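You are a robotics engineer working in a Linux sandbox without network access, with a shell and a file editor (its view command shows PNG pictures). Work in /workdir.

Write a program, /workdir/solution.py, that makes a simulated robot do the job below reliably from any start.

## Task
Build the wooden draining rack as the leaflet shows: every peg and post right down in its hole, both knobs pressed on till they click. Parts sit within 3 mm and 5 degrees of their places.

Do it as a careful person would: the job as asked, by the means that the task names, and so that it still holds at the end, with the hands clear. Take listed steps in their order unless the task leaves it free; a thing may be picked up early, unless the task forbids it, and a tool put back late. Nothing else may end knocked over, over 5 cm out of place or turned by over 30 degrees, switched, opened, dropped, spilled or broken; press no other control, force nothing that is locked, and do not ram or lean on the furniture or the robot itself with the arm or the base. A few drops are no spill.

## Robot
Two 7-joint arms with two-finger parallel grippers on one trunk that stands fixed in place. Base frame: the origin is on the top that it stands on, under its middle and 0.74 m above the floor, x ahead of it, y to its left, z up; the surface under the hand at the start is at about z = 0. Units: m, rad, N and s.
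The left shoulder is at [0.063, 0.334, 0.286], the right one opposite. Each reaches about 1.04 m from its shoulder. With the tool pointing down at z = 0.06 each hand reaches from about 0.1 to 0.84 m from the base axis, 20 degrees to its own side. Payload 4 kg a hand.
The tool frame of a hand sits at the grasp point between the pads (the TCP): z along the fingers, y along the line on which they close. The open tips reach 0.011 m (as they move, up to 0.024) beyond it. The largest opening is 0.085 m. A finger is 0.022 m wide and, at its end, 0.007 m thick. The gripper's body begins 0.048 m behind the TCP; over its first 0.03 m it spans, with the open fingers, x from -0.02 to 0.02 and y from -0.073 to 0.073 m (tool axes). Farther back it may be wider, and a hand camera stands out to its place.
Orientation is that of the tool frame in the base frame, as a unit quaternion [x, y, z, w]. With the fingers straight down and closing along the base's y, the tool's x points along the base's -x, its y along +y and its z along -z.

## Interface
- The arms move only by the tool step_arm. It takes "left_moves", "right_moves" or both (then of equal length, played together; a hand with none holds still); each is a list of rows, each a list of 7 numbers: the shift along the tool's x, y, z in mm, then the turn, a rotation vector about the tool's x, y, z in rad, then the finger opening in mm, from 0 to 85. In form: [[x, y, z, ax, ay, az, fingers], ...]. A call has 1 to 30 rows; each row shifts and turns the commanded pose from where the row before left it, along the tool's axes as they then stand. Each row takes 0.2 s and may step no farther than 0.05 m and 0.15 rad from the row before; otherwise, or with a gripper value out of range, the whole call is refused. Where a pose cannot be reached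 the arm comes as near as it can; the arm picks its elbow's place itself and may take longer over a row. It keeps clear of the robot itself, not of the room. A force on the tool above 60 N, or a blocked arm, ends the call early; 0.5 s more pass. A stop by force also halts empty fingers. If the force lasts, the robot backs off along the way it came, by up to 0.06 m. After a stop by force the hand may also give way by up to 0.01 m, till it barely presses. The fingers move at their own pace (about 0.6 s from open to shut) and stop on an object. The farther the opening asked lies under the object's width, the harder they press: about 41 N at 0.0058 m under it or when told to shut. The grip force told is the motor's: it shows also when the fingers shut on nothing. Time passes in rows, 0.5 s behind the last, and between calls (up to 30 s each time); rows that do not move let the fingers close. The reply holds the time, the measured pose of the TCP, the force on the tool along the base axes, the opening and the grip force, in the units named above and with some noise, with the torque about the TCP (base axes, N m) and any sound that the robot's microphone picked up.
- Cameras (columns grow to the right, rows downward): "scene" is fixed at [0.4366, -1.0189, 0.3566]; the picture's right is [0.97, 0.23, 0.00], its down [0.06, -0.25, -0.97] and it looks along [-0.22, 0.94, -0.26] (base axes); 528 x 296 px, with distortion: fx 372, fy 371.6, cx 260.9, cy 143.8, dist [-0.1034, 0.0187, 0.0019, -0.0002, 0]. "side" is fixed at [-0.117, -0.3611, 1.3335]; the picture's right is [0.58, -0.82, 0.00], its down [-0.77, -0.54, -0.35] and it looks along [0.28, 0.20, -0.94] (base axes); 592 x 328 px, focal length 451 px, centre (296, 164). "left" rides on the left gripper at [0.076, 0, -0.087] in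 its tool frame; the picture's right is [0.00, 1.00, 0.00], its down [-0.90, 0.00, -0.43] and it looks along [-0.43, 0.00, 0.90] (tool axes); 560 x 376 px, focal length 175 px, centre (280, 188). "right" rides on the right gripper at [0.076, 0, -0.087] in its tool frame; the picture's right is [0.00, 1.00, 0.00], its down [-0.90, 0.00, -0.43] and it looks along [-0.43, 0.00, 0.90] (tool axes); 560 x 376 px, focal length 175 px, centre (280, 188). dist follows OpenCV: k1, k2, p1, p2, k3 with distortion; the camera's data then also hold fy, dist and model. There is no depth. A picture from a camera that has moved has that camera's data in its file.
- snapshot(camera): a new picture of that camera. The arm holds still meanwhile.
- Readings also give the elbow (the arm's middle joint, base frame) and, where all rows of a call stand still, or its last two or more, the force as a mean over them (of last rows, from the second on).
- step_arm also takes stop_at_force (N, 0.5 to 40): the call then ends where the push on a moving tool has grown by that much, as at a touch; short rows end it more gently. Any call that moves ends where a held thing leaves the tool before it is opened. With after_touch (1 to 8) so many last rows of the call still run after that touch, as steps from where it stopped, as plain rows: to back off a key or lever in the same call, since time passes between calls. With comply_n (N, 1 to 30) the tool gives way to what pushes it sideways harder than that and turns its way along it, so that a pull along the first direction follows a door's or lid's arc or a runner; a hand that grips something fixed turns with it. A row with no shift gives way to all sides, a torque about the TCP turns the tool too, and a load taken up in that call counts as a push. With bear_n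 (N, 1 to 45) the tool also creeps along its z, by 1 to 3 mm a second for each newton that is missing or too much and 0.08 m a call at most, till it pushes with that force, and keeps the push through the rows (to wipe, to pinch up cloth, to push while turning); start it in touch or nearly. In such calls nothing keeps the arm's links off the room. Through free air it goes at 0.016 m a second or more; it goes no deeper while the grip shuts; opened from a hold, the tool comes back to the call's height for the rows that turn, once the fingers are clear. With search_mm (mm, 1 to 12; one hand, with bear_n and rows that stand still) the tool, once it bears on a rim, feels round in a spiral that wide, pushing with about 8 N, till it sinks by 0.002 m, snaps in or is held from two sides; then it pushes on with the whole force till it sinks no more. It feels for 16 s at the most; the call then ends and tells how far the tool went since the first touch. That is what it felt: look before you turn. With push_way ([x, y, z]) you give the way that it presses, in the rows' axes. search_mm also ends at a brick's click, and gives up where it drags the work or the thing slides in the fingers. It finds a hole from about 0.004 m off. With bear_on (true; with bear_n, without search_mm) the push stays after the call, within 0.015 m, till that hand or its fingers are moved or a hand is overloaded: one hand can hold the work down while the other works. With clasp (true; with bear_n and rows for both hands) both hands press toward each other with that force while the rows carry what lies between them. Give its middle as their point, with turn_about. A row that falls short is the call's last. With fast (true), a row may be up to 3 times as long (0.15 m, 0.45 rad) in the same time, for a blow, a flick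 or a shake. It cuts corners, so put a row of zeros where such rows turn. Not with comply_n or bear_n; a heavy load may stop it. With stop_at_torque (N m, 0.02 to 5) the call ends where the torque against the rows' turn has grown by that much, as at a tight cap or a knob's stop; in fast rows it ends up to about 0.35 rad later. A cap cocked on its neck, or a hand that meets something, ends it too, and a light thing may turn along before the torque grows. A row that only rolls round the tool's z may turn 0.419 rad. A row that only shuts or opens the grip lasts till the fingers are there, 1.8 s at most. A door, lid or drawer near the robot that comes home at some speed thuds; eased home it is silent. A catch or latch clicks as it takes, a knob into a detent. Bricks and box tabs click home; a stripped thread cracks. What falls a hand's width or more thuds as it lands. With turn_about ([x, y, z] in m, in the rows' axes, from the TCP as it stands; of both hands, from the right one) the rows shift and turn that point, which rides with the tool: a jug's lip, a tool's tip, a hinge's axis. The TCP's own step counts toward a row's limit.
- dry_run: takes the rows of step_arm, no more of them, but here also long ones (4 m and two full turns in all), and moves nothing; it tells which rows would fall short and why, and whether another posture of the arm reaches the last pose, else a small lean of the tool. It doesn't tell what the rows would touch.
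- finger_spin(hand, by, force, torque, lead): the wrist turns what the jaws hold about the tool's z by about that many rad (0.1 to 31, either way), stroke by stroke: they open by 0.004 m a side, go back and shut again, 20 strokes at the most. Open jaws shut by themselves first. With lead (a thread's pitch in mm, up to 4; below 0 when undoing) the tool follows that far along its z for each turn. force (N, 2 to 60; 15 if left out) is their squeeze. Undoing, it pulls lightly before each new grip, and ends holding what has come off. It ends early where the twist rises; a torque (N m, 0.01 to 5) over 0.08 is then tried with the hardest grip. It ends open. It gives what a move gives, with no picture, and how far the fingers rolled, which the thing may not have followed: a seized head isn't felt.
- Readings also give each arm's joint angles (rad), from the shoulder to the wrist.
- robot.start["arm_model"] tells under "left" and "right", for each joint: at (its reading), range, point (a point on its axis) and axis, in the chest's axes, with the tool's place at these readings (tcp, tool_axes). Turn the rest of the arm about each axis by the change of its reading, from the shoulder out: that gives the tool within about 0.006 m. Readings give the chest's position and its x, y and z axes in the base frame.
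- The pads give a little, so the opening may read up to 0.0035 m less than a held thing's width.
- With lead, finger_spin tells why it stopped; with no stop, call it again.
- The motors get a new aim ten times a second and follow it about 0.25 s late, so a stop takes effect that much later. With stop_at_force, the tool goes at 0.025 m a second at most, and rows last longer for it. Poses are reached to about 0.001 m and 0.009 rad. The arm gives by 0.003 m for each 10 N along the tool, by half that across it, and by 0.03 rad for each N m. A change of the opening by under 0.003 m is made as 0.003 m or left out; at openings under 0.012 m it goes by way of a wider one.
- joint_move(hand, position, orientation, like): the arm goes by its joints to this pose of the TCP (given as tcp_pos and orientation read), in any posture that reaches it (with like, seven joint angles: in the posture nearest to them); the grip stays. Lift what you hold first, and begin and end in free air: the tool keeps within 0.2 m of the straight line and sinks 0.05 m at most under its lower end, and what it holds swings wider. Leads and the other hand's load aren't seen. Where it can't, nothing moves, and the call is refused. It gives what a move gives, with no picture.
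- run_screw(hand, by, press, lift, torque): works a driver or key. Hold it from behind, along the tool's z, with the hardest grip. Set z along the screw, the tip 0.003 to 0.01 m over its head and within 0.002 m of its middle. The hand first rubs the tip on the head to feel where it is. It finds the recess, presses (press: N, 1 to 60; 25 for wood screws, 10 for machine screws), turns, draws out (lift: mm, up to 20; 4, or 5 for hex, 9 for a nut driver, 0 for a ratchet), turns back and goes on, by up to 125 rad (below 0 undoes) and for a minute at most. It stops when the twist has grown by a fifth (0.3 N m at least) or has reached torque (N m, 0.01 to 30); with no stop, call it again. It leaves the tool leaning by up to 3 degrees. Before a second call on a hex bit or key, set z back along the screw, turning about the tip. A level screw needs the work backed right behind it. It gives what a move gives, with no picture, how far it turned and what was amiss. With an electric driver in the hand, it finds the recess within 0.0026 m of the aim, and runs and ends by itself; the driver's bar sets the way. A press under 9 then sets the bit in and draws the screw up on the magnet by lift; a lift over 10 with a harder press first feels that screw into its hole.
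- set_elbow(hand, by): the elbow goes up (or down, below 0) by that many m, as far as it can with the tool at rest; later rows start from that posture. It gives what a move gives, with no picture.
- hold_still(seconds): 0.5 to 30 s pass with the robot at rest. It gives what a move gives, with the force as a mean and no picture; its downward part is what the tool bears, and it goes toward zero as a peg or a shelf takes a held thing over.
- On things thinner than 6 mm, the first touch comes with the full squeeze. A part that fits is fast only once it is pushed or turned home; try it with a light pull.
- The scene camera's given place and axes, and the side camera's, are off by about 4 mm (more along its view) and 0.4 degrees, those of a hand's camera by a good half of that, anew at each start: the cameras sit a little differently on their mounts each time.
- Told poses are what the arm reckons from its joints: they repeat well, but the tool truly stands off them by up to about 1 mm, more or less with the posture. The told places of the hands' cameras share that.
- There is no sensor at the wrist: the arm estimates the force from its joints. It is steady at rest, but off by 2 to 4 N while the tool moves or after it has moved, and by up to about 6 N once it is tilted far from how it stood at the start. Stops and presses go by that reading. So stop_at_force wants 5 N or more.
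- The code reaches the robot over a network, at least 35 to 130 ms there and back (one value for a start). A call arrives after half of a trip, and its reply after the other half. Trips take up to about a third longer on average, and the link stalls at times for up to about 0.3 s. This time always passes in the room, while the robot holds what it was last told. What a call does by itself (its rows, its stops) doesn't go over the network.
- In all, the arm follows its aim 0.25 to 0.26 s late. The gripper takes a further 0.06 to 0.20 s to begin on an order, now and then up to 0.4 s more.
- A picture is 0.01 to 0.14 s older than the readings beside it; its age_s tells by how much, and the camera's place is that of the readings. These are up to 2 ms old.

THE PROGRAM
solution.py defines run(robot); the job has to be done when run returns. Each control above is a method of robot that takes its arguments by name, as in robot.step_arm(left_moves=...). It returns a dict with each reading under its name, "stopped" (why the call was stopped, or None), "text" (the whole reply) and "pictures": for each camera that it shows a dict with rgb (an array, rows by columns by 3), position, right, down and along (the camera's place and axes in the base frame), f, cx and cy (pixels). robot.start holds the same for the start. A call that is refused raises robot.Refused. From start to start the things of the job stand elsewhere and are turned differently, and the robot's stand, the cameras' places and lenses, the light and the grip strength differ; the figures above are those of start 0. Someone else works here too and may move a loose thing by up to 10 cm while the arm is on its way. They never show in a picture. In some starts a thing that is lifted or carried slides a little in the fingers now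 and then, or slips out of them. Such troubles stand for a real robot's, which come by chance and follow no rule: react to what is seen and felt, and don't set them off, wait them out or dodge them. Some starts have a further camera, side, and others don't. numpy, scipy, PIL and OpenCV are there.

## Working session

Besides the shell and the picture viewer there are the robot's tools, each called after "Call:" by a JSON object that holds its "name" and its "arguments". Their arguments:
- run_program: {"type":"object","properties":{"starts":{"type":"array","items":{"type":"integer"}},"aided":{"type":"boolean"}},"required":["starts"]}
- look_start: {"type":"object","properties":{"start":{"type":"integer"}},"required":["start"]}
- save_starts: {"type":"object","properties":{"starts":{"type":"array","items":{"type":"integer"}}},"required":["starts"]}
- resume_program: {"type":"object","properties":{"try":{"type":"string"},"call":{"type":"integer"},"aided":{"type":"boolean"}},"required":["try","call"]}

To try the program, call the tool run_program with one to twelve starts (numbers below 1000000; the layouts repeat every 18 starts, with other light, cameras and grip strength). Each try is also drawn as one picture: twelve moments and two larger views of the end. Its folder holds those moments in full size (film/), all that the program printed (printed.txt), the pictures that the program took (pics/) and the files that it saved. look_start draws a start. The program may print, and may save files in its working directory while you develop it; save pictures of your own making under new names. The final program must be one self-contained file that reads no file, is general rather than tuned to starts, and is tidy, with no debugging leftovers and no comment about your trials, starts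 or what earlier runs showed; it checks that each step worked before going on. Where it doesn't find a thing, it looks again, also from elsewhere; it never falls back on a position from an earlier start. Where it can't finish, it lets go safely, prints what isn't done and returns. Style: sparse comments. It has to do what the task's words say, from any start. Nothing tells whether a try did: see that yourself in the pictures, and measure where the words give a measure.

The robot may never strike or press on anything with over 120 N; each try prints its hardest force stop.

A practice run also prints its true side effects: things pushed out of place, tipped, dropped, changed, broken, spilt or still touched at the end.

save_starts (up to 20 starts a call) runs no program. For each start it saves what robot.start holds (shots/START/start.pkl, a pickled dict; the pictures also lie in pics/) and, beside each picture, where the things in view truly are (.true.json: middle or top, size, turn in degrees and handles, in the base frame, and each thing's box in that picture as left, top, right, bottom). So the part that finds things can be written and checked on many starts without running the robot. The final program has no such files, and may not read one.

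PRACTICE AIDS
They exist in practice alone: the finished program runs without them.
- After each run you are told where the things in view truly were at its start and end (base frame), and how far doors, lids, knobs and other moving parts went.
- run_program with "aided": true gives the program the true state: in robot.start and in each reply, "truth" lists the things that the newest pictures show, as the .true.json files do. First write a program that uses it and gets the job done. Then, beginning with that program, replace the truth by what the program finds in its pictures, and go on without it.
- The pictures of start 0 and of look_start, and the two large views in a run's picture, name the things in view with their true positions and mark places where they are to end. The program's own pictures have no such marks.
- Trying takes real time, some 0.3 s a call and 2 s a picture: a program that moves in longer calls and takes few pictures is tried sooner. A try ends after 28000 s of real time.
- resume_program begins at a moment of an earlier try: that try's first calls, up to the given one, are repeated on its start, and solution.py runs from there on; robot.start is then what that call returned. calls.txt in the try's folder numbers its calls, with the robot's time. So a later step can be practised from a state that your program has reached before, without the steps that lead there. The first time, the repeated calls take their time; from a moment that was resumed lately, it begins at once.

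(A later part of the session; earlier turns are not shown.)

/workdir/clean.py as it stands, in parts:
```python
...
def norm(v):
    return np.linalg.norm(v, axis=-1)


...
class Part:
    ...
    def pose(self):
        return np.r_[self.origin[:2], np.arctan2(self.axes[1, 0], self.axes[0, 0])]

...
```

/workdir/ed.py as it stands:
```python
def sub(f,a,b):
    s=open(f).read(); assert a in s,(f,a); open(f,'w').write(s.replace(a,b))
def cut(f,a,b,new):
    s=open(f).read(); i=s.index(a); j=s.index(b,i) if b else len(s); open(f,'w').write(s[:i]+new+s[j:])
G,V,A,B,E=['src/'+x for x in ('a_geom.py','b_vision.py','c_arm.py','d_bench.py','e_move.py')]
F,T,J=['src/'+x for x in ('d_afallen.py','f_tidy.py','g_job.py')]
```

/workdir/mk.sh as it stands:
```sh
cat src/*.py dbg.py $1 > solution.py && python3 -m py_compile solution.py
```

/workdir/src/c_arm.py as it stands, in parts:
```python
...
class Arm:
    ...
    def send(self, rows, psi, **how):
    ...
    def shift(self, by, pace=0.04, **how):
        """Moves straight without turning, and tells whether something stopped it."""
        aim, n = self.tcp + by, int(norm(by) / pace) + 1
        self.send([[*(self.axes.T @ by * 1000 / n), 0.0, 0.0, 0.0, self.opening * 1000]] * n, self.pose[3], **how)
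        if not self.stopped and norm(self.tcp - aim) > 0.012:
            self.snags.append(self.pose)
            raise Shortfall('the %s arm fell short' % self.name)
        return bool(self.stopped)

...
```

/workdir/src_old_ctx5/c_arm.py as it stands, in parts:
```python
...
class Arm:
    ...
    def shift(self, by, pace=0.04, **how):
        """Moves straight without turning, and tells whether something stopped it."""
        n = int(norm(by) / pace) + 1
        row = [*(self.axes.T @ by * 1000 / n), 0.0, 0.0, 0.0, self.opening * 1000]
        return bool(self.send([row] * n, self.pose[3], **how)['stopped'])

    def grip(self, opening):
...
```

```bash
cd /workdir; cat src/f_tidy.py src/g_job.py
```

```text
# ---------------------------------------------------------------- putting right what has fallen

GRIP_POINTS = {BAR: [(u, 0, BAR.grip) for u in (0, -0.06, 0.06, -0.12, 0.12)],
               PEG: [(0, 0, z) for z in (PEG.grip, 0.048, 0.011, 0.09)],
               POST: [(0, 0, z) for z in (POST.grip, 0.048, 0.011, 0.13)],
               POT: [(0, 0, z) for z in (POT.grip, 0.048)], KNOB: [(0, 0, KNOB.grip)]}


def settings(kind, corners, up, slack=0.0):
    """How a part, given in the tool frame, can be set on the table: quarter turns from upright, tilt, TCP height."""
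    turns = [(quarters, wrap(np.arctan2(-up[0], -up[2]) + quarters * np.pi / 2))
             for quarters in {BAR: (0,), PEG: (0, 2, 1, -1)}.get(kind, (0, 1, -1))]
    for quarters, tilt in [(1, 0.0)] if kind is KNOB and abs(up[1]) > 0.3 else turns:
        height = -(corners @ frame(0.0, tilt)[2]).min()
        if -1.1 - slack < tilt < 0.85 + slack and height + 0.02 * slack > gripper_depth(kind.width, tilt):
            yield quarters, tilt, height


def bother(part, pose):
    """What it costs to stand the part up again from this grasp."""
    axes = frame(*pose[3:])
    corners, cloud = ((part.at(p) - pose[:3]) @ axes for p in (part.kind.corners, part.kind.cloud))
    if (cloud[:, 2] < np.where(abs(cloud[:, 0]) < 0.026, -0.044, -0.075)).any():
        return np.inf
    up = part.axes[:, 2] @ axes
    relays = [quarters % 2 for quarters, _, _ in settings(part.kind, corners, up)]
    return 9 * min(relays, default=np.inf) + 3 * abs(up[1])


def way_out(nooks, sky, pose, opening, cargo):
    """A pose open to the sky that a straight, clear move from this one leads to, or None."""
    axes, back = frame(0.0, pose[4]), -pointing(pose[3], pose[4])
    hand = nooks.hand(opening, pose[4])
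    for way in (UP, back, lift(back, 0.05)):
        for distance in np.arange(0.012, 0.17, 0.012):
            out = pose + [*(distance * way / norm(way)), 0, 0]
            points = spread(np.vstack([hand, cargo @ axes.T]) if distance > 0.02 else hand, out[None])
            if nooks.overlap(points, 0.002)[0] > 0:
                break
            if distance > 0.02 and sky.overlap(points, 0.004)[0] < 0:
                return out


class Tidier(Mover):
    def grip(self, arm, part, opening):
        """Shuts the fingers on the part, which they draw into their middle."""
        arm.grip(0.0)
        if abs(arm.gap - part.kind.width + 0.001) > 0.003:
            arm.grip(opening)
            raise Trouble('the %s is not between the fingers' % part.kind.name, part)
        for stand in (self.bench.base, self.bench.holder):
            stand.riders = [p for p in stand.riders if p is not part]
        part.origin = part.origin - arm.axes[:, 1] * (arm.axes[:, 1] @ (part.middle - arm.tcp))
        arm.carry(part)

    def holds(self, part):
        """Clear grasps of a part that lies anyhow, after which it can be set down; the best come first."""
        kind, options = part.kind, []
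        any_side = kind is KNOB or part.lean < 0.05 and kind is not BAR
        psi = np.arctan2(-part.axes[0, 1], part.axes[1, 1]) + np.arange(0, 24, 1 if any_side else 12) * np.pi / 12
        pinch = kind.pinch if kind in (KNOB, POT, BAR) else 0.016
        for rank, point in enumerate(part.at(GRIP_POINTS[kind])):
            level = self.bench.level(point)
            nooks = self.bench.nooks(part, level)
            for arm, opening, tilt in itertools.product(self.arms, (kind.opening, kind.width + 0.008),
                                                        np.arange(-1.05, 0.61, 0.15)):
                rise = max(level + 0.001 + gripper_depth(kind.width, tilt) - pinch * np.cos(tilt) - point[2], 0)
                if rise > 0.008:
                    continue
                extra = 0.3 * rank + abs(tilt) + 200 * (kind.opening - opening) + (arm is not self.active)
                options += [(cost + extra + bother(part, pose), arm, opening, pose, nooks) for cost, pose in
                            self.stances(arm, nooks, opening, pinch * UP, tilt, point + rise * UP, psi, 4) if cost < 30]
        return sorted((o for o in options if o[0] < np.inf), key=lambda o: o[0])

    def take(self, part):
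        """Picks up a part that lies anyhow, and returns the arm, or None if no hand gets at it."""
        sky, refusals = self.bench.relief(part), 0
        for _, arm, opening, pose, nooks in self.holds(part)[:80]:
            out = way_out(nooks, sky, pose, opening, (part.at(part.kind.probes) - pose[:3]) @ frame(*pose[3:]))
            if out is None or refusals > 12:
                continue
            note('take', part.kind.name, _, arm.name, opening, pose, out)
            path = self.way(arm, out, opening, [pose])
            refusals += path is None
            if path is not None:
                self.fly(arm, path, opening)
                if arm.shift(pose[:3] - arm.tcp, 0.01, stop_at_force=8) and norm(arm.tcp - pose[:3]) > 0.004:
                    arm.shift(out[:3] - arm.tcp)
                    raise Trouble('the hand met something on its way to the %s' % part.kind.name, part)
                self.grip(arm, part, opening)
                arm.shift(0.002 * UP)
                arm.shift(out[:3] + 0.002 * UP - arm.tcp, 0.01, stop_at_force=20)
                return arm

    def set_down(self, arm):
        """Sets the held part on a free spot: upright if its grip allows, else laid so that it can be stood up next."""
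        part, relief, options = arm.load, self.bench.relief(arm.load), []
        kind, corners = part.kind, part.kind.corners @ arm.hold[1].T + arm.hold[0]
        middle = arm.hold[1] @ kind.middle + arm.hold[0]
        for (quarters, tilt, height), (room, xy) in itertools.product(settings(kind, corners, arm.hold[1][:, 2], 0.06),
                                                                      self.bench.free_spots(part)):
            target, headings = lift(xy, height + middle @ frame(0.0, tilt)[2]), [(0.0, None)]
            if quarters % 2:
                nexts = self.stances(arm, relief, kind.opening, 0.016 * UP, -0.9, target + 0.005 * UP, count=4)
                away = np.pi - np.arctan2(*(frame(0.0, tilt) @ arm.hold[1][:, 2])[1::-1])
                headings = [(42, None)] + [(12 + cost, [pose[3] + away]) for cost, pose in nexts]
            for extra, psi in headings:
                found = self.stances(arm, relief, kind.loose, middle, tilt, target, psi, 2, arm.cargo())
                options += [(cost + extra - 60 * room, pose) for cost, pose in found if cost < 30]
        for _, pose in sorted(options, key=lambda o: o[0])[:20]:
            note('set', kind.name, _, pose)
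            path = self.way(arm, raised(pose, 0.015), then=[pose])
            if path is not None:
                self.fly(arm, path)
                return self.let_go(arm)
        raise Trouble('there is no place to set the %s down' % kind.name)

    def let_go(self, arm):
        """Lowers the held part till something bears it, and lets go."""
        part = arm.load
        arm.shift(-(part.at(part.kind.corners)[:, 2].min() + 0.006) * UP, 0.002, stop_at_force=6)
        arm.carry(None)
        arm.grip(part.kind.loose)
        arm.shift(max(part.top + 0.04 - arm.tcp[2], 0.02) * UP, 0.015)

    def shoves(self, part, level, nooks):
        """Pushes that bring the part into the open, as start and stroke of the fingertips; the best come first."""
        spine, cloud, room = part.at(part.kind.probes), part.at(part.kind.cloud), self.bench.room(part, level)
        yaw = np.arctan2(*(spine[-1] - spine[0])[1::-1])
        on_edge, options = part.kind is BAR and part.lean > 1, []
        height = level + (0.018 if on_edge else np.clip(part.middle[2] - level - 0.003, 0.002, 0.012))
        for way in lift(heading(yaw + np.pi / 12 * np.array([6, 18] if on_edge else range(24))), 0.0):
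            across = np.cross(UP, way)
            behind = ((cloud - part.middle) @ way)[abs((cloud - part.middle) @ across) < 0.015].min() - 0.019
            for stroke in (0.03,) if on_edge else (0.03, 0.06, 0.1, 0.15):
                swept = np.vstack([spine + s * way for s in np.arange(0.012, stroke + 0.01, 0.006)])
                if nooks.overlap(swept, 0.002) > 0:
                    break
                gain = min(room[FINE.index(spine + stroke * way)].max(), 0.05) - 0.1 * stroke - 1e-5 * len(options)
                for aside in (0.0, -0.006, 0.006):
                    start = lift(part.middle + behind * way + aside * across, height)
                    options.append((gain, start, (stroke + 0.01) * way))
        return [o[1:] for o in sorted(options, key=lambda o: -o[0])]

    def shove(self, part):
        level = self.bench.level(part.middle)
        nooks, sky = self.bench.nooks(part, level), self.bench.relief(part)
        for start, stroke in self.shoves(part, level, nooks):
            psi, options = np.arctan2(stroke[1], stroke[0]) + np.arange(8) * np.pi / 4, []
            for arm, tilt in itertools.product(self.arms, np.arange(-0.9, 0.61, 0.15)):
                tip = finger_reach(0.0) * UP
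                point = start + (gripper_depth(0.0, tilt) - tip[2] * np.cos(tilt)) * UP
                options += [(cost + 2 * abs(tilt) + (arm is not self.active), arm, pose)
                            for cost, pose in self.stances(arm, nooks, 0.0, tip, tilt, point, psi, 4) if cost < 30]
            for _, arm, pose in sorted(options, key=lambda o: o[0]):
                lane = pose + np.linspace(0, 1, 12)[:, None] * np.r_[stroke, 0, 0]
                if nooks.overlap(spread(nooks.hand(0.0, pose[4]), lane), 0.002).max() > 0:
                    continue
                out = way_out(nooks, sky, pose, 0.0, NOTHING)
                path = None if out is None else self.way(arm, out, then=[pose, lane[-1]])
                if path is not None:
                    note('shove', part.kind.name, _, arm.name, pose, stroke)
                    self.fly(arm, path, 0.0)
                    arm.shift(pose[:3] - arm.tcp, 0.01, stop_at_force=8)
                    if norm(arm.tcp - pose[:3]) < 0.004:
                        arm.shift(stroke, 0.01, stop_at_force=10)
                        part.origin = part.origin + lift(arm.tcp - pose[:3], 0.0)
                        arm.shift(pose[:3] + 0.002 * UP - arm.tcp, 0.01, stop_at_force=12)
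                    arm.shift(out[:3] - arm.tcp, 0.01, stop_at_force=12)
                    return
        raise Lost('no hand gets at the %s' % part.kind.name)

    def tidy(self, part):
        """One step toward having the part stand free on the table. Returns the part that it moved."""
        bench = self.bench
        spine = part.at(part.kind.probes)
        near = {p: norm(spine[:, :2] - p.origin[:2]).min() - part.kind.width / 2 for p in bench.rods
                if p.kind is PEG and p is not part and p.lean < 0.05}
        blockers = sorted([p for p in near if near[p] < 0.05], key=near.get)
        if any(p in bench.base.riders for p in blockers):
            blockers = [p for p in bench.base.riders if p.kind is PEG][-1:]
        for thing in [part] + blockers:
            arm = self.take(thing)
            if arm:
                self.set_down(arm)
                return thing
        self.shove(part)
        return part


# ---------------------------------------------------------------- the job

TILTS = {PEG: (0.15, 0.3, 0.0, 0.45, -0.15, 0.6), POST: (0.0, 0.15, 0.3, -0.15, 0.45),
         KNOB: (0.0, 0.15, -0.15, 0.3, -0.3, 0.45, -0.45, 0.6, -0.6, 0.7, -0.7),
         POT: (0.0, 0.15, -0.15, 0.3, -0.3, 0.45, 0.6), BAR: (-0.3, -0.45)}
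TAMPS = {KNOB: (38, 45), POT: (12,)}
POKES = [(0, 0)] * 2 + [r * heading(a + 580 * r) for r in (0.0018, 0.0036) for a in (0, 2.1, 4.2)]


def foot_in_hand(kind, tilt, along):
    """Where a part's foot lies in the tool frame when it is held upright, this far along from its middle."""
    low = (finger_reach(kind.width) - kind.pinch) * np.cos(tilt) + 0.011 * abs(np.sin(tilt))
    return kind.pinch * UP - np.array([along, 0, max(kind.grip, low + 0.003)]) @ frame(0.0, tilt)


def over_rim(foot):
    return lift(foot, max(foot[2], BASE[2]) + HOVER)


@dataclasses.dataclass
class Grasp:
    cost: float
    arm: Arm
    opening: float
    pick: np.ndarray
    put: np.ndarray


class Job(Tidier):
    def __init__(self, robot):
        super().__init__(robot)
        knob_level = RAIL_LEVEL + RAIL[2]
        self.steps = ([(POST, self.plug, lift(hole, HOLE_FLOOR)) for hole in POST_HOLES]
                      + [(BAR, self.fit_rail, lift(np.mean(POST_HOLES, 0), RAIL_LEVEL))]
                      + [(KNOB, self.fit_knob, lift(hole, knob_level)) for hole in POST_HOLES]
                      + [(PEG, self.plug, lift(hole, HOLE_FLOOR)) for hole in PEG_HOLES]
                      + [(POT, self.plug, lift(POT_HOLE, HOLE_FLOOR))])
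        self.doubted, self.bound, self.proud = [], None, None

    # ---- picking up

    def grasps(self, part, seat):
        """Ways to bring the part's foot to the seat."""
        kind, relief, options = part.kind, self.bench.relief(part), []
        for arm, (rank, tilt), along in itertools.product(self.arms, enumerate(TILTS[kind]),
                                                          (0.012, 0.045) if kind is BAR else (0.0,)):
            offset = foot_in_hand(kind, tilt, along)
            puts = self.stances(arm, relief, kind.loose, offset, tilt, seat, self.headings(part, self.bench.base),
                                mark=over_rim(seat))
            for opening in (kind.opening, kind.width + 0.008):
                picks = self.stances(arm, relief, opening, offset, tilt, part.origin, self.headings(part, part),
                                     mark=over_rim(part.origin))
                extra = 0.35 * rank + 0.7 * (arm is not self.active) + 60 * along + 300 * (kind.opening - opening)
                options += [Grasp(a + b + extra, arm, opening, pick, put)
                            for a, pick in picks for b, put in puts if a < 30]
        return options

    def headings(self, part, stand):
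        return stand.pose[2] + np.array([0, np.pi]) if part.kind is BAR else None

    def hover(self, part, pose):
        return raised(pose, part.top + 0.047 - pose[2])

    def approach(self, part, seat):
        """A grasp with which an arm can take the part to the seat, and the path to above the part."""
        options, relief = self.grasps(part, seat), self.bench.relief(part)
        for _ in range(min(len(options), 30)):
            options.sort(key=lambda o: o.cost)
            grasp = options.pop(0)
            arm, pick, put = grasp.arm, grasp.pick, grasp.put
            note('plan', part.kind.name, grasp.cost, arm.name, grasp.opening, pick, put)
            path = self.way(arm, self.hover(part, pick), grasp.opening, [pick])
            if path is not None:
                cargo = (part.at(part.kind.cloud) - pick[:3]) @ frame(*pick[3:])
                for onward in relief.routes(arm, pick, raised(put, 0.04), part.kind.width, cargo)[:3]:
                    if arm.can(dense([*path, pick, *onward, put])):
                        return grasp, path
            for other in options:
                unlike = norm(other.pick - pick if path is None else other.put - put)
                other.cost += 3 * (other.arm is arm and unlike < 0.35)
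        return None, None

    def pick(self, part, seat):
        """Picks up an upright part so that it can go to the seat, and tells whether a hand could."""
        grasp, path = self.approach(part, seat)
        if grasp is None:
            return False
        arm, pick, before = grasp.arm, grasp.pick, part.pose
        stand = self.bench.holder if part in self.bench.holder.riders else None if part in self.bench.rods else part
        self.fly(arm, path, grasp.opening, stand)
        if stand:
            self.sight(arm, stand)
        swing = wrap(part.pose[2] - before[2])
        pick = np.r_[part.origin[:2] + turn(pick[:2] - before[:2], swing), pick[2], pick[3] + swing, pick[4]]
        arm.follow([np.r_[pick[:2], arm.tcp[2], pick[3:]]])
        if arm.shift(pick[:3] - arm.tcp, stop_at_force=8):
            raise Trouble('the hand met something on its way to the %s' % part.kind.name, stand or part, part)
        self.grip(arm, part, grasp.opening)
        arm.shift(0.025 * UP, 0.01)
        return True

    # ---- putting in

    def deliver(self, arm, spot, height):
        """Carries the held part upright to a height over a spot given in the base's frame."""
        part, base = arm.load, self.bench.base
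        offset, up = arm.hold[0], arm.hold[1][:, 2]
        for _, put in self.stances(arm, self.bench.relief(part), part.kind.loose, offset, np.arctan2(-up[0], -up[2]),
                                   base.at(spot), self.headings(part, base), 5, mark=over_rim(base.at(spot))):
            path = self.way(arm, raised(put, height - spot[2]), then=[put])
            if path is not None:
                return self.fly(arm, path, watch=base)
        raise Trouble('the %s cannot be brought to its place' % part.kind.name, part)

    def nudge(self, arm, target):
        """Brings the foot of the held part to the target, and tells whether it met something on the way."""
        for _ in range(5):
            miss = target - arm.load.origin
            if norm(miss[:2]) < 0.0005 and abs(miss[2]) < 0.002:
                break
            if arm.shift(miss * (1, 1, abs(miss[2]) > 0.002), stop_at_force=8):
                return True
        return False

    def gauge(self, arm, view, *reaches):
        """Corrects where the held part's foot is; a long part is taken to have swung about the pinch."""
        part = arm.load
        near = norm((view.pos - part.origin)[:2])
        view = view.close_up() if part.kind is KNOB else view.without(
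            [p for p in self.bench.base.riders if p.kind is BAR or norm((view.pos - p.origin)[:2]) < near])
        for reach in reaches:
            move, agree = trace(view, part, reach, high=0.025)
            note('   gauge', move * 1000, agree)
            if agree > 0.5:
                if part.kind is not KNOB:
                    swing = np.cross(UP, -move) @ arm.axes[:, 1] / (arm.tcp - part.origin)[2]
                    part.axes = Rotation.from_rotvec(swing * arm.axes[:, 1]).as_matrix() @ part.axes
                part.origin = part.origin + move
                arm.carry(part)
                return

    def lower(self, arm, depth, force, pace=0.004):
        """Lowers the held part's foot to the depth, and tells whether it met something before."""
        return arm.shift((depth - arm.load.origin[2]) * UP, pace, stop_at_force=force)

    def touched(self, arm, level):
        """The held part's foot has met a face at this level, which shows how low it hangs."""
        arm.load.origin = lift(arm.load.origin, level - 0.0005)
        arm.carry(arm.load)

    def is_home(self, part, excess):
        return any('snap' in arm.heard for arm in self.arms) if part.kind is KNOB else abs(excess) < 0.003

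    def release(self, arm, spot):
        """Lets go of the part at its spot on the base, and notes if it may not be right down."""
        part, base = arm.load, self.bench.base
        note('RESULT', part.kind.name, (part.origin - base.at(spot)) * 1000)
        self.proud = None if self.is_home(part, part.origin[2] - spot[2]) else part
        arm.carry(None)
        part.origin, part.axes = base.at(spot), base.axes
        base.riders.append(part)
        arm.grip(part.kind.loose)
        arm.shift((self.hover(part, arm.pose) - arm.pose)[:3])
        self.sight(arm, base)

    def tamp(self, part, force):
        """Presses on a fitted part's top with shut fingers, and tells how much too high that stands."""
        relief, tip = self.bench.relief(part), finger_reach(0.0) * UP
        top = np.array([0, -0.026 * (part.kind is POT), part.kind.height])
        options = [(cost + 20 * abs(tilt) + (arm is not self.active), arm, pose)
                   for arm, tilt in itertools.product(self.arms, (0.0, 0.15, -0.15, 0.3))
                   for cost, pose in self.stances(arm, relief, 0.0, tip, tilt, part.at(top))]
        for _, arm, pose in sorted(options, key=lambda o: o[0]):
            path = self.way(arm, raised(pose, 0.03), then=[pose])
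            if path is not None:
                break
        else:
            raise Trouble('no hand can press on the %s' % part.kind.name)
        self.fly(arm, path, 0.0, self.bench.base)
        self.sight(arm, self.bench.base)
        arm.shift(part.at(top) + 0.01 * UP - arm.tcp - arm.axes @ tip, stop_at_force=8)
        if arm.shift((part.top - 0.01 - (arm.tcp + arm.axes @ tip)[2]) * UP, 0.003, stop_at_force=8):
            arm.press(force, 6)
        excess = (arm.tcp + arm.axes @ tip)[2] - part.top
        note('RESULT tamp', part.kind.name, excess * 1000, 'snap' in arm.heard)
        arm.shift(0.03 * UP)
        return excess

    def drive_home(self, part):
        home = any(self.is_home(part, self.tamp(part, force)) for force in TAMPS.get(part.kind, (25,)))
        self.proud = None
        if not home:
            self.bench.base.riders.remove(part)
            raise Trouble('the %s is not right down' % part.kind.name, part)

    def enter(self, arm, spot, offset):
        """One try at getting the held part's foot into its hole."""
        part, base, rim = arm.load, self.bench.base, BASE[2]
        self.gauge(arm, self.sight(arm, base), 0.006)
        if self.nudge(arm, base.at(lift(spot, rim + HOVER))):
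            self.touched(arm, rim)
            self.nudge(arm, lift(part.origin, rim + HOVER))
        self.gauge(arm, arm.look(), 0.006, 0.015)
        if part.lean > 0.04:
            return False
        self.nudge(arm, base.at(lift(spot[:2] + offset, rim + 0.004)))
        if self.lower(arm, rim - 0.006, 7, 0.002) and part.origin[2] > rim - 0.0015:
            self.touched(arm, rim)
        elif self.lower(arm, spot[2] - 0.006, 14) and part.origin[2] > rim - 0.007:
            arm.press(14, search_mm=2)
        note('   lowered', offset, (part.origin - base.at(spot)) * 1000)
        return part.origin[2] < rim - 0.007

    def plug(self, arm, spot):
        part = arm.load
        self.deliver(arm, spot, BASE[2] + SIGHT)
        for offset in POKES:
            if self.enter(arm, spot, offset):
                break
            arm.shift((BASE[2] + SIGHT - part.origin[2]) * UP, 0.015)
            if part.lean > 0.04:
                self.deliver(arm, spot, BASE[2] + SIGHT)
        else:
            raise Trouble('the %s does not go into its hole' % part.kind.name, part)
        arm.press(20)
        self.release(arm, spot)

    def fit_rail(self, arm, spot):
        rail, base = arm.load, self.bench.base
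        top = HOLE_FLOOR + POST.height
        self.deliver(arm, spot, top + 0.02)
        for _ in range(3):
            self.nudge(arm, base.at(lift(spot, top + HOVER) + (0, 0.035, 0)))
            view = self.sight(arm, self.bench.base)
            pose, agree = Shape(RAIL, RAIL_BORES, 0.6, rail.origin[2]).fit(view, rail.pose, 0.005, 0.024)
            note('   rail', (pose - rail.pose) * 1000, agree)
            if agree > 0.4:
                rail.put(pose)
                arm.carry(rail)
            for _ in range(3):
                swing = wrap(2 * (base.pose[2] - rail.pose[2])) / 2
                if abs(swing) > 0.0015:
                    arm.follow([arm.pose + [0, 0, 0, swing, 0]])
            self.nudge(arm, base.at(lift(spot, top + 0.004)))
            self.lower(arm, spot[2] - 0.012, 12)
            note('   lowered', 0, (rail.origin - base.at(spot)) * 1000)
            if rail.origin[2] > spot[2] + 0.008:
                arm.press(12, search_mm=4)
            if abs(rail.origin[2] - spot[2]) < 0.008:
                break
            arm.shift((top + HOVER - rail.origin[2]) * UP, 0.01)
        else:
            raise Trouble('the rail does not go onto the posts', rail)
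        arm.press(15)
        self.release(arm, spot)

    def fit_knob(self, arm, spot):
        knob, top = arm.load, HOLE_FLOOR + POST.height
        self.deliver(arm, spot, top + 0.018)
        for each in self.arms:
            each.heard = ''
        for _ in range(3):
            self.gauge(arm, self.sight(arm, self.bench.base), 0.005, 0.012)
            self.nudge(arm, self.bench.base.at(lift(spot, top + 0.003)))
            self.lower(arm, spot[2] - 0.008, 10)
            note('   lowered', 0, (knob.origin - self.bench.base.at(spot)) * 1000)
            if knob.origin[2] > top - 0.004:
                arm.press(12, search_mm=3)
            if knob.origin[2] < top - 0.004:
                break
            arm.shift((top + 0.018 - knob.origin[2]) * UP)
        else:
            raise Trouble('the knob does not go onto its post', knob)
        arm.press(30, 6)
        self.release(arm, spot)

    # ---- the order of work

    def to_do(self):
        base = self.bench.base
        return [s for s in self.steps if not any(norm(p.origin - base.at(s[2])) < 0.005 for p in base.riders)]

    def clear_up_doubt(self, part):
        """Looks for the part afresh; one that is in a hand is set down first."""
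        bench = self.bench
        for arm in self.arms:
            if arm.load is part:
                self.set_down(arm)
        stand = next((s for s in (bench.base, bench.holder) if part in s.riders), None)
        before = part.origin, part.axes
        seats = [bench.base.at(spot) for kind, _, spot in self.to_do()[:1] if kind is part.kind]
        self.seek(part, self.doubted, seats + [part.origin] * bool(stand))
        if stand and norm(part.origin - before[0]) < 0.004 and part.lean < 0.05:
            part.origin, part.axes = before
        elif stand:
            stand.riders.remove(part)
        bench.confirmed.append(part)

    def survey(self):
        """Checks from above where the loose parts are."""
        views = sum(self.overlook(OUTLOOKS[0]).values(), [])
        self.doubted += self.bench.find_all(views, self.held() + self.bench.astray()) + self.bench.astray()
        self.doubted = [p for p in self.doubted if p not in self.held()]

    def advance(self, kind, method, spot):
        """Fits the next part, or does one thing toward that."""
        bench = self.bench
        spare = [p for p in bench.others(*bench.base.riders) if p.kind is kind]
        part = (self.held() + bench.astray() + sorted(spare, key=lambda p: p in bench.holder.riders))[0]
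        if part in self.held() and (part.kind is not kind or part is not self.bound):
            self.doubted.append(part)
        elif part in self.held() or part.kind is kind and part.lean < 0.05 and self.pick(part, bench.base.at(spot)):
            self.bound = part
            method(next(arm for arm in self.arms if arm.load), spot)
            bench.confirmed = []
        else:
            self.bound = None
            self.doubted.append(self.tidy(part))

    def inspect(self):
        bench = self.bench
        views = self.peer(bench.base.origin, 0.08, 0.27)
        bench.stayed(views, bench.base)
        self.doubted += [p for p in bench.base.riders if p not in bench.confirmed and not bench.shows(views, p)]
        return not self.doubted

    def build(self):
        self.prepare()
        setbacks, shaken, fewest = 0, False, len(self.steps)
        for _ in range(80):
            try:
                if shaken:
                    self.survey()
                    self.inspect()
                    shaken = False
                while self.doubted:
                    self.clear_up_doubt(self.doubted[0])
                    self.doubted = [p for p in self.doubted if p is not self.doubted[0]]
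                if self.proud in self.bench.base.riders:
                    self.drive_home(self.proud)
                elif self.to_do():
                    self.advance(*self.to_do()[0])
                elif self.inspect():
                    return
            except Trouble as trouble:
                print('Looking again:', trouble)
                note('TROUBLE', trouble)
                setbacks += 1
                if setbacks > 9:
                    break
                self.doubted += trouble.parts
                shaken = not any(p in self.held() for p in trouble.parts) or setbacks % 2 == 0
            if len(self.to_do()) < fewest:
                setbacks, fewest = 0, len(self.to_do())
        raise Lost('too much went wrong')

    def withdraw(self):
        for arm in self.arms:
            if arm.load:
                with contextlib.suppress(Trouble):
                    self.set_down(arm)
            if arm.load:
                self.let_go(arm)
        if self.active:
            self.park(self.active)


def run(robot):
    job = Job(robot)
    try:
        job.build()
    except (Lost, Trouble, robot.Refused) as reason:
        left = [kind.name for kind, _, _ in job.to_do()]
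        print('Not done (%s). Still to do: %s.' % (reason, ', '.join(left + ['the last check'])))
    with contextlib.suppress(Trouble, robot.Refused):
        job.withdraw()
```

```bash
cd /workdir; grep -h "out of reach" runs/02[5-9]*/log.txt | cut -c1-330 | awk '{ $2=""; print }' | sort | uniq | head -30; cat dbg.py; cat sm.sh; cat fin.sh
```

```text
l  1 [102.8 -217.2 398.7] -3.633 -0.001 F2,-1,1 e582/46 g85.3 {'stop_a': 12} (left hand out of reach, approached as far as the arm can: row 1 (row 1: the arm would meet the other arm; short by 0.007 m and 0.0 rad))
l  16 [102.5 -217.0 400.7] -3.634 -0.001 F3,-1,0 e582/46 g85.3 (left hand out of reach, approached as far as the arm can: row 16 (row 16: the arm would meet the other arm; short by 0.004 m and 0.017 rad))
l  6 [256.2 -78.2 373.8] -1.718 0.449 F2,0,1 e612/8 g25.6 (left hand out of reach, approached as far as the arm can: row 6 (row 6: joint 6 at its end (1 is at the shoulder); short by 0.006 m and 0.0 rad))
l  7 [18.9 -234.9 279.8] 1.047 0.303 F2,-0,1 e654/11 g42.0 {'stop_a': 8} (left hand out of reach, approached as far as the arm can: row 1 (row 1: the arm would meet the other arm; short by 0.036 m and 0.0 rad))
l  9 [18.9 -234.9 279.7] 1.047 0.303 F2,-1,1 e654/10 g42.0 {'stop_a': 12} (left hand out of reach, approached as far as the arm can: row 4 (row 4: the arm would meet the other arm; short by 0.024 m and 0.0 rad))
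r  18 [-66.3 -183.8 475.7] 1.106 0.591 F-1,-1,1 e703/4 g30.5 (right hand out of reach, approached as far as the arm can: row 7 (row 7: joint 1, 6 at its end (1 is at the shoulder); short by 0.018 m and 0.035 rad))
r  19 [212.8 -623.6 400.5] -0.913 -0.012 F-1,0,2 e687/19 g37.6 (right hand out of reach, approached as far as the arm can: row 17 (row 17: joint 1 at its end (1 is at the shoulder); short by 0.008 m and 0.052 rad))

np.set_printoptions(suppress=True,linewidth=250,precision=3)
import os,time
LOG=open('log.txt','w') if not globals().get('OFFLINE') else None
def _f(x):
    if isinstance(x,(float,np.floating)): return '%.3f'%x
    if isinstance(x,(tuple,list)): return '('+' '.join(_f(y) for y in x)+')'
    if isinstance(x,np.ndarray) and x.ndim==1: return '['+' '.join(('%.1f' if abs(x).max()>4 else '%.3f')%y for y in x)+']'
    return str(x)
NCALL=[0]
def note(*a):
    s=' '.join(_f(x) for x in a)
    if LOG: LOG.write(s+'\n'); LOG.flush()
    elif globals().get('VERBOSE'): print(s)
def note_move(arm,r,rows,how):
    ex=[l[:150] for l in r['text'].split('\n') if not l.startswith(('hardest','left_','right_','chest','clock','truth','left joints','right joints','stopped'))]
    note('     ',arm.name[0],'t%.0f'%r['clock'],len(rows),arm.tcp*1000,'%.3f %.3f'%tuple(arm.pose[3:]),'F%.0f,%.0f,%.0f'%tuple(r[arm.name+'_wrist_force']),'e%.0f/%.0f'%(arm.elbow_height*1000,((arm.shoulder+arm.elbow(arm.pose))[2]-arm.elbow_height)*1000),'g%.1f'%(arm.gap*1000),
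         ('foot '+_f(arm.load.origin*1000)) if arm.load else '',{k[:6]:v for k,v in how.items() if k!='push_way'} or '',('STOP '+r['stopped'].split(':',1)[-1][:50]) if r['stopped'] else '',ex or '')
_look=Arm.look
def _look2(self):
    v=_look(self); NCALL[0]+=1; v.n=NCALL[0]
    note('    look#%d'%NCALL[0],self.name[0])
    if LOG and 'JOB' in globals():
        import pickle
        B=JOB[0].bench
        with open('state.pkl','ab') as f: pickle.dump(dict(n=NCALL[0],arm=self.name,gap=self.gap,mount=self.mount,load=B.parts.index(self.load) if self.load else None,parts=[(p.origin,p.axes) for p in B.parts]),f)
    return v
Arm.look=_look2
_init=Job.__init__
def _init2(self,robot):
    _init(self,robot); globals()['JOB']=[self]
Job.__init__=_init2
# summary of runs: retries per part, troubles
for d in runs/$1*; do echo "== $d $(grep -c 'look#' $d/log.txt) looks; pokes: $(awk '/lowered/{n++} /RESULT (post|peg|pot|rail|knob)/{printf "%s%d ", substr($2,1,2), n; n=0}' $d/log.txt) tamps $(grep -c 'RESULT tamp' $d/log.txt) swings $(grep -c '^swing' $d/log.txt) maxcost $(grep '^plan' $d/log.txt | awk '{if($3>m)m=$3} END{print m}') $(grep TROUBLE $d/log.txt | cut -c9-60 | tr '\n' ';')"; done
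cat src/*.py | grep -vE "^\s*note(_move)?\(" > clean.py && python3 -m py_compile clean.py && python3 lint.py clean.py && wc -l clean.py
```

```bash
cd /workdir; cat > /tmp/e.py <<'EOF'
from ed import *
sub(A, """        self.send([[*(self.axes.T @ by * 1000 / n), 0.0, 0.0, 0.0, self.opening * 1000]] * n, self.pose[3], **how)
        if not self.stopped and norm(self.tcp - aim) > 0.012:
""", """        row = [*(self.axes.T @ by * 1000 / n), 0.0, 0.0, 0.0, self.opening * 1000]
        if 'out of reach' in self.send([row] * n, self.pose[3], **how)['text'] and norm(self.tcp - aim) > 0.012:
""")
EOF
PYTHONPATH=. python3 /tmp/e.py; sed -n 170,180p src/c_arm.py; sh mk.sh; sh sm.sh 029
```

```text
    def shift(self, by, pace=0.04, **how):
        """Moves straight without turning, and tells whether something stopped it."""
        aim, n = self.tcp + by, int(norm(by) / pace) + 1
        row = [*(self.axes.T @ by * 1000 / n), 0.0, 0.0, 0.0, self.opening * 1000]
        if 'out of reach' in self.send([row] * n, self.pose[3], **how)['text'] and norm(self.tcp - aim) > 0.012:
            self.snags.append(self.pose)
            raise Shortfall('the %s arm fell short' % self.name)
        return bool(self.stopped)

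    def grip(self, opening):
== runs/029_start488 120 looks; pokes: po1 po1 ra1 kn1 kn1 pe1 pe1 pe1 pe1 pe1 pe1 pe1 pe1 po1  tamps 1 swings 0 maxcost 44.001 the left arm fell short;the right arm fell short;
== runs/029_start489 132 looks; pokes: po2 po1 ra1 kn1 kn1 pe1 pe1 pe1 pe1 pe1 pe1 pe2 pe1 po1  tamps 0 swings 1 maxcost 48.449 the left arm fell short;the left arm fell short;the right arm fell short;
== runs/029_start490 165 looks; pokes: po1 po1 ra1 kn1 kn1 pe1 pe1 pe1 pe1 pe1 pe2 pe1 pe2 po1  tamps 0 swings 0 maxcost 49.610 the post slipped out of the fingers;the knob is not where it was;the right arm fell short;the left arm fell short;
== runs/029_start491 118 looks; pokes: po1 po1 ra1 kn1 kn1 pe1 pe1 pe1 pe1 pe1 pe1 pe1 pe1 po1  tamps 0 swings 0 maxcost 51.561 the right arm fell short;the left arm fell short;
== runs/029_start493 142 looks; pokes: po1 po1 ra1 kn1 kn1 pe1 pe5 pe1 pe1 pe1 pe1 pe1 pe1 po1  tamps 0 swings 2 maxcost 52.275 the knob cannot be brought to its place;the right arm fell short;the right arm fell short;
== runs/029_start502 138 looks; pokes: po1 po1 ra1 kn1 kn1 pe1 pe1 pe1 pe1 pe1 pe1 pe1 pe1 po1  tamps 0 swings 0 maxcost 50.452 the right arm fell short;the knob is not where it was;the right arm fell short;
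== runs/029_start503 240 looks; pokes: po1 po1 ra1 kn1 kn1 pe1 pe1 pe2 pe1 pe1 pe1 pe1 pe1 po1  tamps 10 swings 0 maxcost 44.820 the rail slipped out of the fingers;the left arm fell short;the left arm fell short;the left arm fell short;the right arm fell short;the left arm fell short;the right arm fell short;the left arm fell short;the right arm fell short;the left arm fell short;
== runs/029_start509 118 looks; pokes: po1 po1 ra1 kn1 kn1 pe1 pe1 pe1 pe1 pe1 pe1 pe1 pe1 po1  tamps 0 swings 1 maxcost 54.638 the right arm fell short;the left arm fell short;
```

```bash
cd /workdir; grep -n -B22 -m1 "RESULT tamp" runs/029_start503/log.txt | cut -c1-200; grep -n "RESULT" runs/029_start503/log.txt | cut -c1-100
```

```text
434-   gauge [-0.206 0.326 0.000] 1.000
435-      l t547 1 [290.0 -78.9 122.7] 0.536 0.452 F0,1,0 e604/14 g11.9 foot [287.2 -80.8 33.9] {'stop_a': 8}  
436-      l t548 1 [289.7 -78.0 123.0] 0.536 0.452 F1,-1,-1 e604/15 g11.9 foot [286.9 -79.9 34.2] {'stop_a': 8}  
437-      l t550 6 [289.5 -78.5 113.3] 0.536 0.452 F1,1,0 e600/14 g11.6 foot [286.7 -80.4 24.5] {'stop_a': 7}  
438-      l t552 6 [290.2 -78.4 108.5] 0.536 0.450 F1,3,-2 e598/14 g11.6 foot [287.6 -80.2 19.7] {'stop_a': 14} STOP  the force on the tool changed by as much as was a 
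439-   lowered (0 0) [0.5 -0.2 9.7]
440-      l t553 3 [291.1 -78.8 108.3] 0.537 0.457 F-2,4,20 e597/14 g11.6 foot [288.1 -81.1 19.5] {'bear_n': 20}  
441-RESULT peg [0.9 -1.0 9.5]
442-      l t554 2 [291.1 -78.7 108.4] 0.535 0.457 F1,2,-1 e597/14 g26.5    
443-      l t555 2 [289.7 -77.8 140.8] 0.537 0.445 F-1,1,-3 e613/14 g26.5    
444-    look#76 l
445-   sight base [-0.189 -0.054 0.420] 0.908
446-   dry left 6 every row is in reach
447-      l t558 9 [287.1 -80.3 229.5] 0.438 0.006 F-1,2,-2 e652/13 g0.0    
448-    look#77 l
449-   sight base [-0.057 0.034 -0.150] 0.841
450-      l t562 2 [287.2 -80.9 158.0] 0.438 0.008 F0,0,2 e633/16 g0.0  {'stop_a': 12}  
451-    look#78 l
452-   sight base [0.067 0.003 -0.153] 0.854
453-      l t563 1 [287.7 -79.7 139.2] 0.438 0.008 F-0,2,1 e626/17 g0.0  {'stop_a': 8}  
454-      l t565 7 [288.1 -80.1 129.2] 0.438 0.006 F-0,1,0 e622/18 g0.0  {'stop_a': 8} STOP  the force on the tool changed by as much as was a 
455-      l t567 6 [289.0 -81.6 129.1] 0.440 0.010 F-2,4,25 e623/16 g0.0  {'bear_n': 25}  
456:RESULT tamp peg 0.387 True
131:RESULT post [1.499 1.781 -0.600]
170:RESULT post [0.804 1.755 -0.101]
293:RESULT rail [0.930 -2.429 -0.447]
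323:RESULT knob [2.0 -4.0 -6.3]
406:RESULT knob [1.8 -3.1 -5.8]
441:RESULT peg [0.9 -1.0 9.5]
456:RESULT tamp peg 0.387 True
518:RESULT tamp peg -0.114 False
557:RESULT peg [0.578 0.026 -1.896]
607:RESULT peg [0.472 -0.194 0.505]
641:RESULT peg [0.548 -0.779 -1.894]
678:RESULT peg [0.627 -0.178 0.101]
725:RESULT peg [0.840 -2.269 -3.086]
740:RESULT tamp peg 0.586 True
807:RESULT tamp peg 0.086 False
874:RESULT tamp peg 0.389 True
942:RESULT tamp peg -0.213 False
1010:RESULT tamp peg 0.289 True
1079:RESULT tamp peg -0.014 False
1146:RESULT tamp peg 0.188 True
1214:RESULT tamp peg 0.088 False
1252:RESULT peg [1.007 -0.831 -0.086]
1293:RESULT peg [0.142 -0.457 -0.199]
1336:RESULT pot [-0.083 0.809 0.105]
```

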